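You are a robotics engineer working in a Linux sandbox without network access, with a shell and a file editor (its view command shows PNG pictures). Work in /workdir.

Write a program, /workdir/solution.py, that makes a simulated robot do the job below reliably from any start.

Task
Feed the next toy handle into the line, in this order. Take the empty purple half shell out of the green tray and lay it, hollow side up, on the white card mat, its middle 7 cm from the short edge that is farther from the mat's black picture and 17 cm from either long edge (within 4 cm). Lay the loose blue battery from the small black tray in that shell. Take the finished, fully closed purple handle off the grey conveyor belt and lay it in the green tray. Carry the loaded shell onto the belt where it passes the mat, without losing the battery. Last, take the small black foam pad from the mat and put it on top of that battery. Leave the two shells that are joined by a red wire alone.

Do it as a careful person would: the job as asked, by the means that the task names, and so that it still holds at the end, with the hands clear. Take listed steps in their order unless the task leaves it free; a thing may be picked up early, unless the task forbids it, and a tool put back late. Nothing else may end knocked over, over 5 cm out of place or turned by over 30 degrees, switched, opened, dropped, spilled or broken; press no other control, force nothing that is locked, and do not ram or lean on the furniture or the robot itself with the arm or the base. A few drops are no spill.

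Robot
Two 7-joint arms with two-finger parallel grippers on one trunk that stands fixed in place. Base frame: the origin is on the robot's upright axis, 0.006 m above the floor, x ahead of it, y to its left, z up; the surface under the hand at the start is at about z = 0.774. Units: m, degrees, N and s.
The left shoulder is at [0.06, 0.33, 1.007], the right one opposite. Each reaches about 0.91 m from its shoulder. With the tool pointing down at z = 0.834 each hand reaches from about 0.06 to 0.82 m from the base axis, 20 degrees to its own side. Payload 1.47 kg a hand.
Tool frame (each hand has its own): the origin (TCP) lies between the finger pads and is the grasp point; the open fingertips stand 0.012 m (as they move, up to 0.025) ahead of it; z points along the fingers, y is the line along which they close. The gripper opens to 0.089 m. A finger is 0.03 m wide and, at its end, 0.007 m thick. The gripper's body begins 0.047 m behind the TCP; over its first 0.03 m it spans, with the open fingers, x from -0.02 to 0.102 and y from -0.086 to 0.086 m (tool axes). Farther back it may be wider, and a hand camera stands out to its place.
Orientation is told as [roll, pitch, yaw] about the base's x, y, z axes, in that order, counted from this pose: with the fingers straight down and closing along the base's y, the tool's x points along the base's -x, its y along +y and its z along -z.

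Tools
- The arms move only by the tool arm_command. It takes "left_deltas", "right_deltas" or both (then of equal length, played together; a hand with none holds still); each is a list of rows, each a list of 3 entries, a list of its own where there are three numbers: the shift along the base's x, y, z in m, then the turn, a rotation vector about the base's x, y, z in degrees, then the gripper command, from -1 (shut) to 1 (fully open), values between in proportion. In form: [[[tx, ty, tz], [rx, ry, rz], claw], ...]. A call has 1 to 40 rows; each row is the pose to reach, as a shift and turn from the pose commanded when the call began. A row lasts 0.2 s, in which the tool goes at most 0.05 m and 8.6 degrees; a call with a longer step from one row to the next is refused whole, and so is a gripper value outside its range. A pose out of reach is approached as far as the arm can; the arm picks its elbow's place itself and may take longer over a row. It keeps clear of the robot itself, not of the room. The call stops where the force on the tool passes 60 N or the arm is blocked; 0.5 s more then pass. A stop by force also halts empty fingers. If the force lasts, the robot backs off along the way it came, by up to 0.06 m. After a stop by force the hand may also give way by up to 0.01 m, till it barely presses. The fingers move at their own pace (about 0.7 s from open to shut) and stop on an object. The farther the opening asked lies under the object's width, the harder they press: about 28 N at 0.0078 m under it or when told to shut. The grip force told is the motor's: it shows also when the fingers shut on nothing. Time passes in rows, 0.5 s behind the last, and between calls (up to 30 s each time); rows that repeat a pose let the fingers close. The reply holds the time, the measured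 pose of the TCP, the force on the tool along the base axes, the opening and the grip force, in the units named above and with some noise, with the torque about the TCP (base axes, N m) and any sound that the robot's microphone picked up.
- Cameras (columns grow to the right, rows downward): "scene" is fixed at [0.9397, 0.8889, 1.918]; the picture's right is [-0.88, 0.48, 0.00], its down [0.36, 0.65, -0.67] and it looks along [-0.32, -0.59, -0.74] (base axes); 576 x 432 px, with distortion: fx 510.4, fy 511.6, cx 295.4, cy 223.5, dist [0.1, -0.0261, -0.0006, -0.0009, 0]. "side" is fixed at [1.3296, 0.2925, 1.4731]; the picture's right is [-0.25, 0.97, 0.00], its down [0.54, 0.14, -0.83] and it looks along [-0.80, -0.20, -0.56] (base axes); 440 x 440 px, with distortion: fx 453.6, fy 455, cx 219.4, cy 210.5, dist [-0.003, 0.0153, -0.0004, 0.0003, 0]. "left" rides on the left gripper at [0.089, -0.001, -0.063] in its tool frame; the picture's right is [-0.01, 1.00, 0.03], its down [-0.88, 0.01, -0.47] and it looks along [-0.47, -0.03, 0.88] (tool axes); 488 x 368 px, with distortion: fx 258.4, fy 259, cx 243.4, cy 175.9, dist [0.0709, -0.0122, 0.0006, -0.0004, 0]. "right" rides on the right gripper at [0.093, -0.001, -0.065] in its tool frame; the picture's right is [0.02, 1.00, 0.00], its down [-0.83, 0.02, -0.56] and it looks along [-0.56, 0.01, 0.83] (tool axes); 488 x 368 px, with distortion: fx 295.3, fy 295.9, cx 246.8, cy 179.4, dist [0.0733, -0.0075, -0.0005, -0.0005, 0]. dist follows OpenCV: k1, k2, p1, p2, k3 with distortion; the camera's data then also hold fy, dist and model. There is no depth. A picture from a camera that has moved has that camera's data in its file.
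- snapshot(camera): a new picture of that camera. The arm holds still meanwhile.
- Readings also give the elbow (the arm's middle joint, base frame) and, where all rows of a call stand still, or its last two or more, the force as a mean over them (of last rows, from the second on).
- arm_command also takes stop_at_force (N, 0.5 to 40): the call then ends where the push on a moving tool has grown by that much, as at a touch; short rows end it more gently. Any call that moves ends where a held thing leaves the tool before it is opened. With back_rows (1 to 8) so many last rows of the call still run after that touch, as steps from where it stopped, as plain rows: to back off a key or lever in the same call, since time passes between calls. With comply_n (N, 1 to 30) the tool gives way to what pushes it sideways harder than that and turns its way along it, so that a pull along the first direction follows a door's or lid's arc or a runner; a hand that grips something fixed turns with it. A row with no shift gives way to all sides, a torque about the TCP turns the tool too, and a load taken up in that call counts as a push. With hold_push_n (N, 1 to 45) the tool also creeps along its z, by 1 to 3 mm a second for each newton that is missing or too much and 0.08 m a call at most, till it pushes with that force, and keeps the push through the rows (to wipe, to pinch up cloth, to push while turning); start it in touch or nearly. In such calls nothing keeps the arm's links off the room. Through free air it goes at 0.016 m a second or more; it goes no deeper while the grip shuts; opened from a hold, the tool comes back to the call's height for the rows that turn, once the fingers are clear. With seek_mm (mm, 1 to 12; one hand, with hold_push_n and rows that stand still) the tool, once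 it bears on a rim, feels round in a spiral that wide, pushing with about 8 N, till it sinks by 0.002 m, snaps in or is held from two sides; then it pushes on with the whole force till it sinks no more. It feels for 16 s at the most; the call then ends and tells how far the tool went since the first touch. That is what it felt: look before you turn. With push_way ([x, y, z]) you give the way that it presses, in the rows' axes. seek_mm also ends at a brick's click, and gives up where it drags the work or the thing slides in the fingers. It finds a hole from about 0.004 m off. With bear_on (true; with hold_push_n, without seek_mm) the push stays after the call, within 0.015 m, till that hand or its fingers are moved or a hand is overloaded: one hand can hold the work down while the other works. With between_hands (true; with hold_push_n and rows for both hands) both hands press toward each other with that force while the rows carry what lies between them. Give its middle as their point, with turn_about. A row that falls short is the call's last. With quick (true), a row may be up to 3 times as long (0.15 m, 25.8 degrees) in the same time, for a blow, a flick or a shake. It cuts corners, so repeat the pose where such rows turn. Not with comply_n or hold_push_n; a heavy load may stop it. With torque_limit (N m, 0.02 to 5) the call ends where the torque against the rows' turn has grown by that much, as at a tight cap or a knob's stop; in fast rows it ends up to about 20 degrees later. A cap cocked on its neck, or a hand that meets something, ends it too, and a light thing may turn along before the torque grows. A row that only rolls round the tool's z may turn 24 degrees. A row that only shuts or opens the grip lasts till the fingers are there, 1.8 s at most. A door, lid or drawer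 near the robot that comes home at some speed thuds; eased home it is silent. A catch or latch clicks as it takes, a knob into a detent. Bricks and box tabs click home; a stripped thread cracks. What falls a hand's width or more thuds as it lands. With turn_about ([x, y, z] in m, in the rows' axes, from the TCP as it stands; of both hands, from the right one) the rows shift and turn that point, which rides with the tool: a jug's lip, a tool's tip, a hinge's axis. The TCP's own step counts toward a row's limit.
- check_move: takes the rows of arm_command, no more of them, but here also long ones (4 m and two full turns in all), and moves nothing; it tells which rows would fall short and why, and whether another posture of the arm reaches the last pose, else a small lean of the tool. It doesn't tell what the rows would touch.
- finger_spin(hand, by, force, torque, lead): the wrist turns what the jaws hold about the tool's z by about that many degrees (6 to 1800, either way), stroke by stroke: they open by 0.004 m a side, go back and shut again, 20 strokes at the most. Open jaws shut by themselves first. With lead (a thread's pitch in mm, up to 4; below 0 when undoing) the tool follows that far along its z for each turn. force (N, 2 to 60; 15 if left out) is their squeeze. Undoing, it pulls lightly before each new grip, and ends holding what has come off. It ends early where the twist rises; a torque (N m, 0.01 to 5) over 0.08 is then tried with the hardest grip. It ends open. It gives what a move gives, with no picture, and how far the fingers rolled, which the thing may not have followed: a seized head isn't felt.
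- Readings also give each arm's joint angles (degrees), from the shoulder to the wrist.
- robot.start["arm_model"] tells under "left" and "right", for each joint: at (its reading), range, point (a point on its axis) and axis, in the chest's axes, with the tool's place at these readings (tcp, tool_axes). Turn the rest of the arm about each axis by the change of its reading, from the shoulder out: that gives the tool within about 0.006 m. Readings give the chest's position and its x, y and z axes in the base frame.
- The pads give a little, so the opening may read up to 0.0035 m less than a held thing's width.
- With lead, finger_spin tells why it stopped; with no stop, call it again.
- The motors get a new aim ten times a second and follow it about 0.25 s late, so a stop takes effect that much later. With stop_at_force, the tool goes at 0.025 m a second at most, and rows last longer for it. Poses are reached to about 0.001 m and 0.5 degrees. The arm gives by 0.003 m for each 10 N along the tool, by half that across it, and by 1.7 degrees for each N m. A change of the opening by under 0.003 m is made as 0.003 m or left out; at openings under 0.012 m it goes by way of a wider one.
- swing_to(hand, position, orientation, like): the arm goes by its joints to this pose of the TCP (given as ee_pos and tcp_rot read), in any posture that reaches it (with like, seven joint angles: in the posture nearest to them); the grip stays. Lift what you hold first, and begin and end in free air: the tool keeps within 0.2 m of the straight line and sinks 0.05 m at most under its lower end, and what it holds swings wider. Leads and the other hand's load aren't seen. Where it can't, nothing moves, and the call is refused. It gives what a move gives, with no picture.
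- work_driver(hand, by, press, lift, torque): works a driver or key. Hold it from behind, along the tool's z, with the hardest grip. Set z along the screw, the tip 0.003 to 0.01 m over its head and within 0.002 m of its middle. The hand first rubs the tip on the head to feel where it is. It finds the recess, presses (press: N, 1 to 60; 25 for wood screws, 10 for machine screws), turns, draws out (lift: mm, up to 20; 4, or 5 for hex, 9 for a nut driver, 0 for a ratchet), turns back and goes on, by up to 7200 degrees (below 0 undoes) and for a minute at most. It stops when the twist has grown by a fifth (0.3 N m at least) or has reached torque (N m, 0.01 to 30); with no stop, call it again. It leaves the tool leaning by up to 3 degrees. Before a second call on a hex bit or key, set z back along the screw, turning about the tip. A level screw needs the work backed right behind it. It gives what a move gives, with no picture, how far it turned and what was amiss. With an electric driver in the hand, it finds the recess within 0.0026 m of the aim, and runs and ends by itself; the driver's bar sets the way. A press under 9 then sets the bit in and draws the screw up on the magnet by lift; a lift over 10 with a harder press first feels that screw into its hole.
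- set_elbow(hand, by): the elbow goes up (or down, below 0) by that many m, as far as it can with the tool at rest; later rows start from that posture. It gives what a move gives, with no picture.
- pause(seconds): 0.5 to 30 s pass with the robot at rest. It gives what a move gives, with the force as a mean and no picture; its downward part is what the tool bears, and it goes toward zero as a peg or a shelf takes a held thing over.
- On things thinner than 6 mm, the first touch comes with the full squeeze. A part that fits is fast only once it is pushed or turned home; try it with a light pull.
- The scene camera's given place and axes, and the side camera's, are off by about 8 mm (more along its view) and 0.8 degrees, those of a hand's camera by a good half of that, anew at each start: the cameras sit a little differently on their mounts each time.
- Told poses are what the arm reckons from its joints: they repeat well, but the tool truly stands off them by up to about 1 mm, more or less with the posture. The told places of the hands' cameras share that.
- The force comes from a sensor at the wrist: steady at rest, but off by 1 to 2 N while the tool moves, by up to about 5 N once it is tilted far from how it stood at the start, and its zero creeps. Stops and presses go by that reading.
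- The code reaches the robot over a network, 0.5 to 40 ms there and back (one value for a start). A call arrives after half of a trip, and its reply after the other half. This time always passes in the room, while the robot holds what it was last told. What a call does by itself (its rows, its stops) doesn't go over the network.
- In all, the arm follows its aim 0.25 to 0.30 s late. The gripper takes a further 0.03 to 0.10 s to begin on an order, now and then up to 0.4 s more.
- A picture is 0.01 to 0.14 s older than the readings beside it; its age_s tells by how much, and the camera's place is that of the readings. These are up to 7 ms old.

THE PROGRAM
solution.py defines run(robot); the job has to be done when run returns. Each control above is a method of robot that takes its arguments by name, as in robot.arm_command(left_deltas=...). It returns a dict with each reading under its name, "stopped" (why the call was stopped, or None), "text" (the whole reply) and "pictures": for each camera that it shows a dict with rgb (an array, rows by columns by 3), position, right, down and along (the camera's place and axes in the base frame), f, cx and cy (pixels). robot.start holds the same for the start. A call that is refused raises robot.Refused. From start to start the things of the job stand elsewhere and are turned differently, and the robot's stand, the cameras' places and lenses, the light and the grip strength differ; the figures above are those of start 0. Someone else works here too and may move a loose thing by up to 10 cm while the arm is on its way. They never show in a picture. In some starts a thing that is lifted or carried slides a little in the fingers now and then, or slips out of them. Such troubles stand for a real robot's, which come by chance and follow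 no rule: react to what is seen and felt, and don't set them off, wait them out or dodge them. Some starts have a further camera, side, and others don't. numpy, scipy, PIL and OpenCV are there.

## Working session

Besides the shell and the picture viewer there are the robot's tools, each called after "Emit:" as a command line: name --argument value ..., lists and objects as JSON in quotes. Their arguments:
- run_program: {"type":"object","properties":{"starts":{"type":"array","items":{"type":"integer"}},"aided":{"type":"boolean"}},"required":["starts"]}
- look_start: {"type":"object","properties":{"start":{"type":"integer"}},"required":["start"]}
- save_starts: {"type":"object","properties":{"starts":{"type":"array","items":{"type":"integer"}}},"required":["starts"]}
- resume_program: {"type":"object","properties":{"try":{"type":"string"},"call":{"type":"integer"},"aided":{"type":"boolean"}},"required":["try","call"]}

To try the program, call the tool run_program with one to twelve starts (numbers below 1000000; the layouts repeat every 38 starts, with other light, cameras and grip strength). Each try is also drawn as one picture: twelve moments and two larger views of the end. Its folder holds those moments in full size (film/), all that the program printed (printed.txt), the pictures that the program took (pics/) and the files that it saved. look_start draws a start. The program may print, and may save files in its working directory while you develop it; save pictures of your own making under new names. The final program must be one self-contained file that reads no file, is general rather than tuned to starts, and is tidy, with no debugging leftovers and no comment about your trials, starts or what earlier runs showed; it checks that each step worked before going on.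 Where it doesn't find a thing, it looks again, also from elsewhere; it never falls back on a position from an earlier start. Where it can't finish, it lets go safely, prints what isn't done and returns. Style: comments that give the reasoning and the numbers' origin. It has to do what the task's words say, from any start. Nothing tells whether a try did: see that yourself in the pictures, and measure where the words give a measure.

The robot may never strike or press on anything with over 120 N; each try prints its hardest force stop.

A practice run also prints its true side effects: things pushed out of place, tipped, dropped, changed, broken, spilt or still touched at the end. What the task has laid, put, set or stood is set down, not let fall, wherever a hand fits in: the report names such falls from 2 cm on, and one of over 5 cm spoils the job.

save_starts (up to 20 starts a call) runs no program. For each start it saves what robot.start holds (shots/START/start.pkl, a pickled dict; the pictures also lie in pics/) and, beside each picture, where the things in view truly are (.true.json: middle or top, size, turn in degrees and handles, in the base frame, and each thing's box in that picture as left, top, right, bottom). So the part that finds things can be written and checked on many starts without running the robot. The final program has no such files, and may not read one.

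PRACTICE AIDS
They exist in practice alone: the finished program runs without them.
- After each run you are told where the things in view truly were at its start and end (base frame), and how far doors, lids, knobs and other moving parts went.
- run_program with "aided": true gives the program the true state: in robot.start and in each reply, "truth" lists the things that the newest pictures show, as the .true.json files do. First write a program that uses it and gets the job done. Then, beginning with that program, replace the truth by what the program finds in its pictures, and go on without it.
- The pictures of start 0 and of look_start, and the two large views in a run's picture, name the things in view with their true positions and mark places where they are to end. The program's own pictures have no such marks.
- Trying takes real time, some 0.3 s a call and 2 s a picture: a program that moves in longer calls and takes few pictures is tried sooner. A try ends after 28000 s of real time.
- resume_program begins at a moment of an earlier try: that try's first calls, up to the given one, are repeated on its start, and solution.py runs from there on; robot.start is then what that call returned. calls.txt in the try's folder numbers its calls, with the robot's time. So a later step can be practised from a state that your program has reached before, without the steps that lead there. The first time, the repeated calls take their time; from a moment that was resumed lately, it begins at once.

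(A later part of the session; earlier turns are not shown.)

```bash
cd /workdir && ls runs/037_start7602 runs/037_start7602/pics | head -100; grep -n "" runs/037_start7602/log.txt | tail -110 | cut -c1-220
```

```text
runs/037_start7602:
calls.txt
film
film.png
log.pkl
log.txt
pics
printed.txt
solution.py
state_battery_to_shell.pkl
state_handle_to_tray.pkl
state_pad_to_battery.pkl
state_shell_to_belt.pkl
state_shell_to_mat.pkl
state_stand_back.pkl
state_survey.pkl

runs/037_start7602/pics:
000_left.json
000_left.png
000_right.json
000_right.png
000_scene.json
000_scene.png
000_side.json
000_side.png
001_left.json
001_left.png
002_right.json
002_right.png
011_scene.json
011_scene.png
014_left.json
014_left.png
019_left.json
019_left.png
029_left.json
029_left.png
038_right.json
038_right.png
044_scene.json
044_scene.png
049_right.json
049_right.png
051_right.json
051_right.png
053_right.json
053_right.png
057_right.json
057_right.png
071_right.json
071_right.png
074_right.json
074_right.png
091_right.json
091_right.png
094_right.json
094_right.png
096_right.json
096_right.png
098_right.json
098_right.png
109_right.json
109_right.png
111_right.json
111_right.png
119_right.json
119_right.png
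129_right.json
129_right.png
130_scene.json
130_scene.png
132_right.json
132_right.png
139_left.json
139_left.png
148_left.json
148_left.png
157_left.json
157_left.png
167_left.json
167_left.png
171_left.json
171_left.png
186_left.json
186_left.png
188_left.json
188_left.png
191_left.json
191_left.png
193_left.json
193_left.png
196_left.json
196_left.png
204_left.json
204_left.png
213_left.json
213_left.png
215_left.json
215_left.png
258:  l 256.3 n 2 [0.423, 0.3645, 0.8549] [110   0   0] w 0.0281 0.0 F [-0.2, 0.2, 0.1] q [ -1 -10  -4 148  -1  42 105]  
259:  l 258.8 n 10 [0.4229, 0.3643, 0.8141] [110   0   0] w 0.0281 0.0 F [-0.1, 0.2, 0.1] q [ -1  -4  -4 150   0  34 104] T 
260:  l 260.4 n 2 [0.4229, 0.3643, 0.8142] [110   0   0] w 0.0125 1.0 F [-0.2, 0.2, 0.3] q [ -1  -4  -4 150   0  34 104]  
261:  l 261.7 n 4 [0.4226, 0.364, 0.8566] [110   0   0] w 0.0125 1.3 F [-0.2, 0.3, -0.1] q [ -1 -10  -4 148  -1  42 105]  
262:  l 264.7 n 12 [0.7037, 0.2571, 0.8699] [94  0  0] w 0.0125 1.4 F [-0.1, 0.3, 0.0] q [  6  40   1  76  -1  64 101]  
263:snap 34 left pad_to_battery/bring/lay_in_shell/home_in
264:    fit shell q 0.92 [0.7064 0.2419 0.8009] [93.9 -2.6  0. ]
265:  l 265.9 n 3 [0.7038, 0.2572, 0.84] [94  0  0] w 0.0125 1.5 F [-0.1, 0.2, 0.0] q [  6  42   1  78  -1  60 101]  
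266:  l 267.8 n 7 [0.704, 0.2572, 0.8298] [94  0  0] w 0.0125 0.9 F [-0.1, 0.2, -0.1] q [  6  43   1  78  -1  59 101] T 
267:  l 269.0 n 2 [0.704, 0.2572, 0.8298] [94  0  0] w 0.0218 0.1 F [-0.2, 0.3, 0.0] q [  6  43   1  78  -1  59 101]  
268:  l 270.5 n 5 [0.7039, 0.2569, 0.8604] [94  0  0] w 0.0218 0.0 F [-0.1, 0.2, 0.0] q [  6  41   1  76   0  63 101]  
269:  l 271.7 n 3 [0.7039, 0.257, 0.8973] [94  0  0] w 0.0218 0.0 F [-0.1, 0.3, 0.4] q [  6  39   1  73   0  68 101]  
270:  l 275.3 n 15 [0.6664, 0.2288, 0.9763] [  4 -15   0] w 0.0222 0.1 F [-0.7, 0.6, -0.2] q [ -1  18  14  98 -10  51  21]  
271:  l 276.8 n 2 [0.6664, 0.2285, 0.9763] [  4 -15   0] w 0.0889 0.1 F [-0.1, 0.4, -0.1] q [ -1  18  14  98 -10  51  21]  
272:snap 35 left pad_to_battery/pad_on_shell/find/look
273:    search shell 0.86 [0.706 0.242] 0.33 [0.71  0.156] 0.28 [0.699 0.328]
274:    fit shell q 0.86 [0.7062 0.2422 0.8008] [93.8 -2.5  0. ]
275:    block 1 0.87 [0.676 0.212]
276:    fit pad q 0.00 [0.7054 0.2539 0.8063] [93.8 -2.5  0. ]
277:    fit pad q 0.16 [0.678  0.2057 0.8063] [161.7   0.   -0.5]
278:    fit pad q 0.02 [0.6437 0.2147 0.8063] [166.3  -0.    0. ]
279:    fit pad q 0.25 [0.6815 0.2447 0.8062] [96.5 -0.  -1.8]
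280:    LIES pad_on_shell False
281:  l 280.6 n 15 [0.6973, 0.2718, 0.9146] [-86   0   0] w 0.0889 0.1 F [-0.2, 0.4, 0.1] q [-12  39  25  74 -16  71 -72]  
282:snap 36 left pad_to_battery/find/look
283:  l 283.8 n 13 [0.6871, 0.2499, 0.9078] [4 0 0] w 0.0889 0.0 F [-0.2, 0.5, -0.1] q [-1 35 11 78 -6 67 15]  
284:snap 37 left pad_to_battery/find/spot_pad/look
285:    block 2 0.83 [0.67  0.211]
286:  l 288.9 n 20 [0.6631, 0.2012, 0.8958] [-125  -20    0] w 0.0889 0.1 F [-0.5, 0.3, -0.6] q [ -18   47   39   70   -9   78 -110]  
287:  l 289.9 n 2 [0.6626, 0.2014, 0.8591] [-125  -20    0] w 0.0889 0.1 F [-0.2, 0.7, -0.4] q [ -18   49   38   73  -10   74 -111]  
288:snap 38 left pad_to_battery/bring/take/hover
289:    block 1 0.75 [0.671 0.211] 0.18 [0.662 0.241] 0.17 [0.631 0.194]
290:  l 291.3 n 2 [0.6633, 0.201, 0.8602] [-125  -20    0] w 0.0484 0.1 F [-0.4, 0.3, -0.5] q [ -18   49   38   73  -10   74 -111]  
291:  l 292.2 n 2 [0.6636, 0.201, 0.8546] [-125  -20    0] w 0.0484 0.1 F [-0.4, 0.2, -0.4] q [ -18   49   38   73  -10   73 -111]  
292:  l 294.8 n 10 [0.6635, 0.2014, 0.8143] [-125  -20    0] w 0.0484 0.1 F [-0.5, 0.2, -0.7] q [ -18   52   36   75  -11   69 -111] T 
293:  l 296.7 n 2 [0.6635, 0.2013, 0.8144] [-125  -20    0] w 0.0312 0.3 F [-0.5, 0.2, -0.4] q [ -18   52   36   75  -11   69 -111]  
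294:  pause 0.1 0.1
295:  pause 0.4 0.0
296:  l 300.1 n 4 [0.6632, 0.201, 0.8565] [-125  -20    0] w 0.0312 0.2 F [-0.4, 0.2, -0.6] q [ -18   49   38   73  -10   73 -111]  
297:  pause 0.1 0.1
298:  pause 0.1 0.0
299:  pause 0.1 0.0
300:  pause 0.0 0.1
301:  pause 0.0 0.1
302:  pause 0.3 0.1
303:  pause 0.1 0.1
304:  pause 0.4 0.0
305:  l 310.9 n 11 [0.3978, 0.0691, 0.8564] [-86 -20   0] w 0.0312 0.3 F [-0.3, 0.4, -0.8] q [-28  -7  61 144  42  34 -86]  
306:  pause 0.0 0.0
307:  pause 0.2 0.0
308:  pause 0.1 0.2
309:  pause 0.0 0.0
310:  pause 0.2 0.0
311:  pause 0.5 0.0
312:  l 317.9 n 2 [0.3981, 0.0687, 0.8371] [-86 -20   0] w 0.0312 0.3 F [-0.5, 0.5, -0.7] q [-28  -1  62 145  37  28 -84]  
313:  pause 0.2 0.1
314:  pause 0.0 0.0
315:  pause 0.7 0.2
316:  l 323.8 n 13 [0.398, 0.0682, 0.8148] [-86 -20   0] w 0.0312 0.4 F [-0.3, 0.6, -0.2] q [-27   6  61 146  30  22 -80] T TOUCH
317:  l 324.7 n 2 [0.3985, 0.0691, 0.8166] [-86 -20   0] w 0.0312 0.1 F [-0.5, 0.6, -0.9] q [-27   5  61 146  31  22 -81]  
318:  pause 0.4 0.0
319:  l 326.9 n 2 [0.3985, 0.0691, 0.8166] [-86 -20   0] w 0.0421 0.1 F [-0.5, 0.6, -0.9] q [-27   5  61 146  31  22 -81]  
320:  l 328.5 n 5 [0.3982, 0.0691, 0.8467] [-86 -20   0] w 0.0421 0.0 F [-0.6, 0.5, -0.8] q [-28  -4  61 145  40  31 -86]  
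321:  l 329.8 n 4 [0.3978, 0.0692, 0.8969] [-86 -20   0] w 0.0421 0.1 F [-0.4, 0.5, -0.9] q [-25 -16  56 142  44  44 -87]  
322:  l 333.0 n 13 [0.6663, 0.2306, 0.9767] [  4 -15   0] w 0.0421 0.1 F [0.1, 0.6, 0.0] q [-29  23  46  97 -26  54  30]  
323:  l 334.3 n 2 [0.6657, 0.2299, 0.9757] [  4 -15   0] w 0.0889 0.1 F [-0.2, 0.5, -0.1] q [-29  23  46  98 -26  54  31]  
324:snap 39 left pad_to_battery/pad_on_shell/find/look
325:    search shell 0.85 [0.706 0.242] 0.34 [0.71  0.156] 0.28 [0.699 0.328]
326:    fit shell q 0.94 [0.7064 0.2423 0.8008] [94.  -2.5 -0. ]
327:    block 1
328:    fit pad q 0.00 [0.7056 0.254  0.8063] [94.  -2.5 -0. ]
329:    fit pad q 0.02 [0.6116 0.2059 0.8093] [90.2 -1.  87.8]
330:    fit pad q 0.00 [0.6716 0.1565 0.8081] [90.  -0.9 91.4]
331:    fit pad q 0.00 [0.6361 0.2146 0.8064] [91.1  0.  -1. ]
332:    LIES pad_on_shell False
333:  l 337.1 n 10 [0.3822, 0.0747, 0.9172] [4 0 0] w 0.0889 0.0 F [-0.1, 0.4, 0.0] q [-24 -16  60 134  17  55  30]  
334:snap 40 left pad_to_battery/find/look
335:  l 340.3 n 13 [0.3906, 0.0988, 0.9104] [-86   0   0] w 0.0889 0.1 F [-0.3, 0.3, 0.1] q [ -9 -12  43 136  10  53 -59]  
336:snap 41 left pad_to_battery/find/spot_pad/look
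337:    block 2 0.84 [0.398 0.084]
338:  l 344.0 n 13 [0.3979, 0.0848, 0.8966] [5 0 0] w 0.0889 0.0 F [-0.1, 0.2, 0.2] q [-25  -9  60 134  10  51  34]  
339:  l 344.9 n 2 [0.3979, 0.0844, 0.8595] [5 0 0] w 0.0889 0.2 F [-0.3, 0.4, 0.1] q [-27  -1  63 137   2  44  40]  
340:snap 42 left pad_to_battery/bring/take/hover
341:    block 1 0.91 [0.399 0.083]
342:  l 346.7 n 2 [0.398, 0.0845, 0.8595] [5 0 0] w 0.0277 0.0 F [-0.2, 0.4, 0.2] q [-27  -1  63 137   2  44  40]  
343:  l 347.7 n 2 [0.3978, 0.0849, 0.8552] [5 0 0] w 0.0277 0.0 F [-0.2, 0.3, 0.2] q [-27   0  63 137   0  43  41]  
344:  l 350.2 n 10 [0.3975, 0.0844, 0.8147] [5 0 0] w 0.0277 0.1 F [-0.2, 0.4, 0.1] q [-23  10  58 139 -15  37  52] T 
345:  l 351.4 n 2 [0.3975, 0.0843, 0.8148] [5 0 0] w 0.0125 1.2 F [-0.1, 0.4, 0.4] q [-23  10  58 139 -15  37  52]  
346:  l 352.8 n 4 [0.3977, 0.084, 0.857] [5 0 0] w 0.0121 1.3 F [-0.2, 0.4, 0.0] q [-27  -1  63 137   1  43  41]  
347:  l 355.9 n 13 [0.7035, 0.2585, 0.8694] [94  0  0] w 0.0121 0.9 F [-0.2, 0.5, -0.1] q [-12  44  28  75 -21  67 112]  
348:snap 43 left pad_to_battery/bring/lay_in_shell/home_in
349:    fit shell q 0.95 [0.7066 0.2419 0.8009] [93.9 -2.6  0. ]
350:  l 357.1 n 3 [0.7035, 0.2579, 0.8398] [94  0  0] w 0.0121 1.1 F [-0.2, 0.3, 0.2] q [-12  46  27  77 -22  63 112]  
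351:  l 359.1 n 7 [0.7038, 0.2578, 0.83] [94  0  0] w 0.0121 0.6 F [-0.1, 0.3, 0.1] q [-12  46  26  77 -22  62 112] T 
352:  l 360.2 n 2 [0.7038, 0.2578, 0.8299] [94  0  0] w 0.0218 0.1 F [-0.1, 0.4, 0.2] q [-12  46  26  77 -22  62 112]  
353:  l 361.8 n 5 [0.7037, 0.2577, 0.8599] [94  0  0] w 0.0218 0.0 F [0.0, 0.3, 0.0] q [-12  44  27  75 -20  65 111]  
354:  l 362.9 n 3 [0.7035, 0.2577, 0.8967] [94  0  0] w 0.0218 0.1 F [-0.2, 0.5, 0.0] q [-12  42  29  72 -21  70 111]  
355:  l 366.5 n 15 [0.6663, 0.2295, 0.9763] [  4 -15   0] w 0.0218 0.0 F [-0.1, 0.6, -0.1] q [-31  24  50  97 -29  55  32]  
356:  l 367.9 n 2 [0.6664, 0.2295, 0.9763] [  4 -15   0] w 0.0889 0.2 F [-0.1, 0.6, -0.1] q [-31  24  50  97 -29  55  32]  
357:snap 44 left pad_to_battery/pad_on_shell/find/look
358:    search shell 0.76 [0.707 0.242] 0.36 [0.71  0.156] 0.23 [0.695 0.328]
359:    fit shell q 0.89 [0.7063 0.2422 0.8008] [94.  -2.5 -0. ]
360:    block 1 0.41 [0.704 0.257]
361:    fit pad q 0.98 [0.7042 0.2576 0.8065] [92.8 -2.5  0.3]
362:    LIES pad_on_shell (array([15.7,  1.1,  5. ]), array([-1.2,  0.1,  0.3]))
363:KEY STEP pad_to_battery True t 367.9
364:  l 370.2 n 8 [0.4193, 0.2798, 1.0476] [0 0 0] w 0.0889 0.0 F [0.0, 0.5, 0.1] q [-41 -31  39 125  19  80 -10]  
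365:  l 373.0 n 11 [0.279, 0.6511, 1.0471] [0 0 0] w 0.0889 0.0 F [0.2, 0.6, 0.1] q [-56 -18   0 122   0  76 -56]  
366:KEY STEP stand_back True t 373.0
367:KEY PRINT All steps are done.
```

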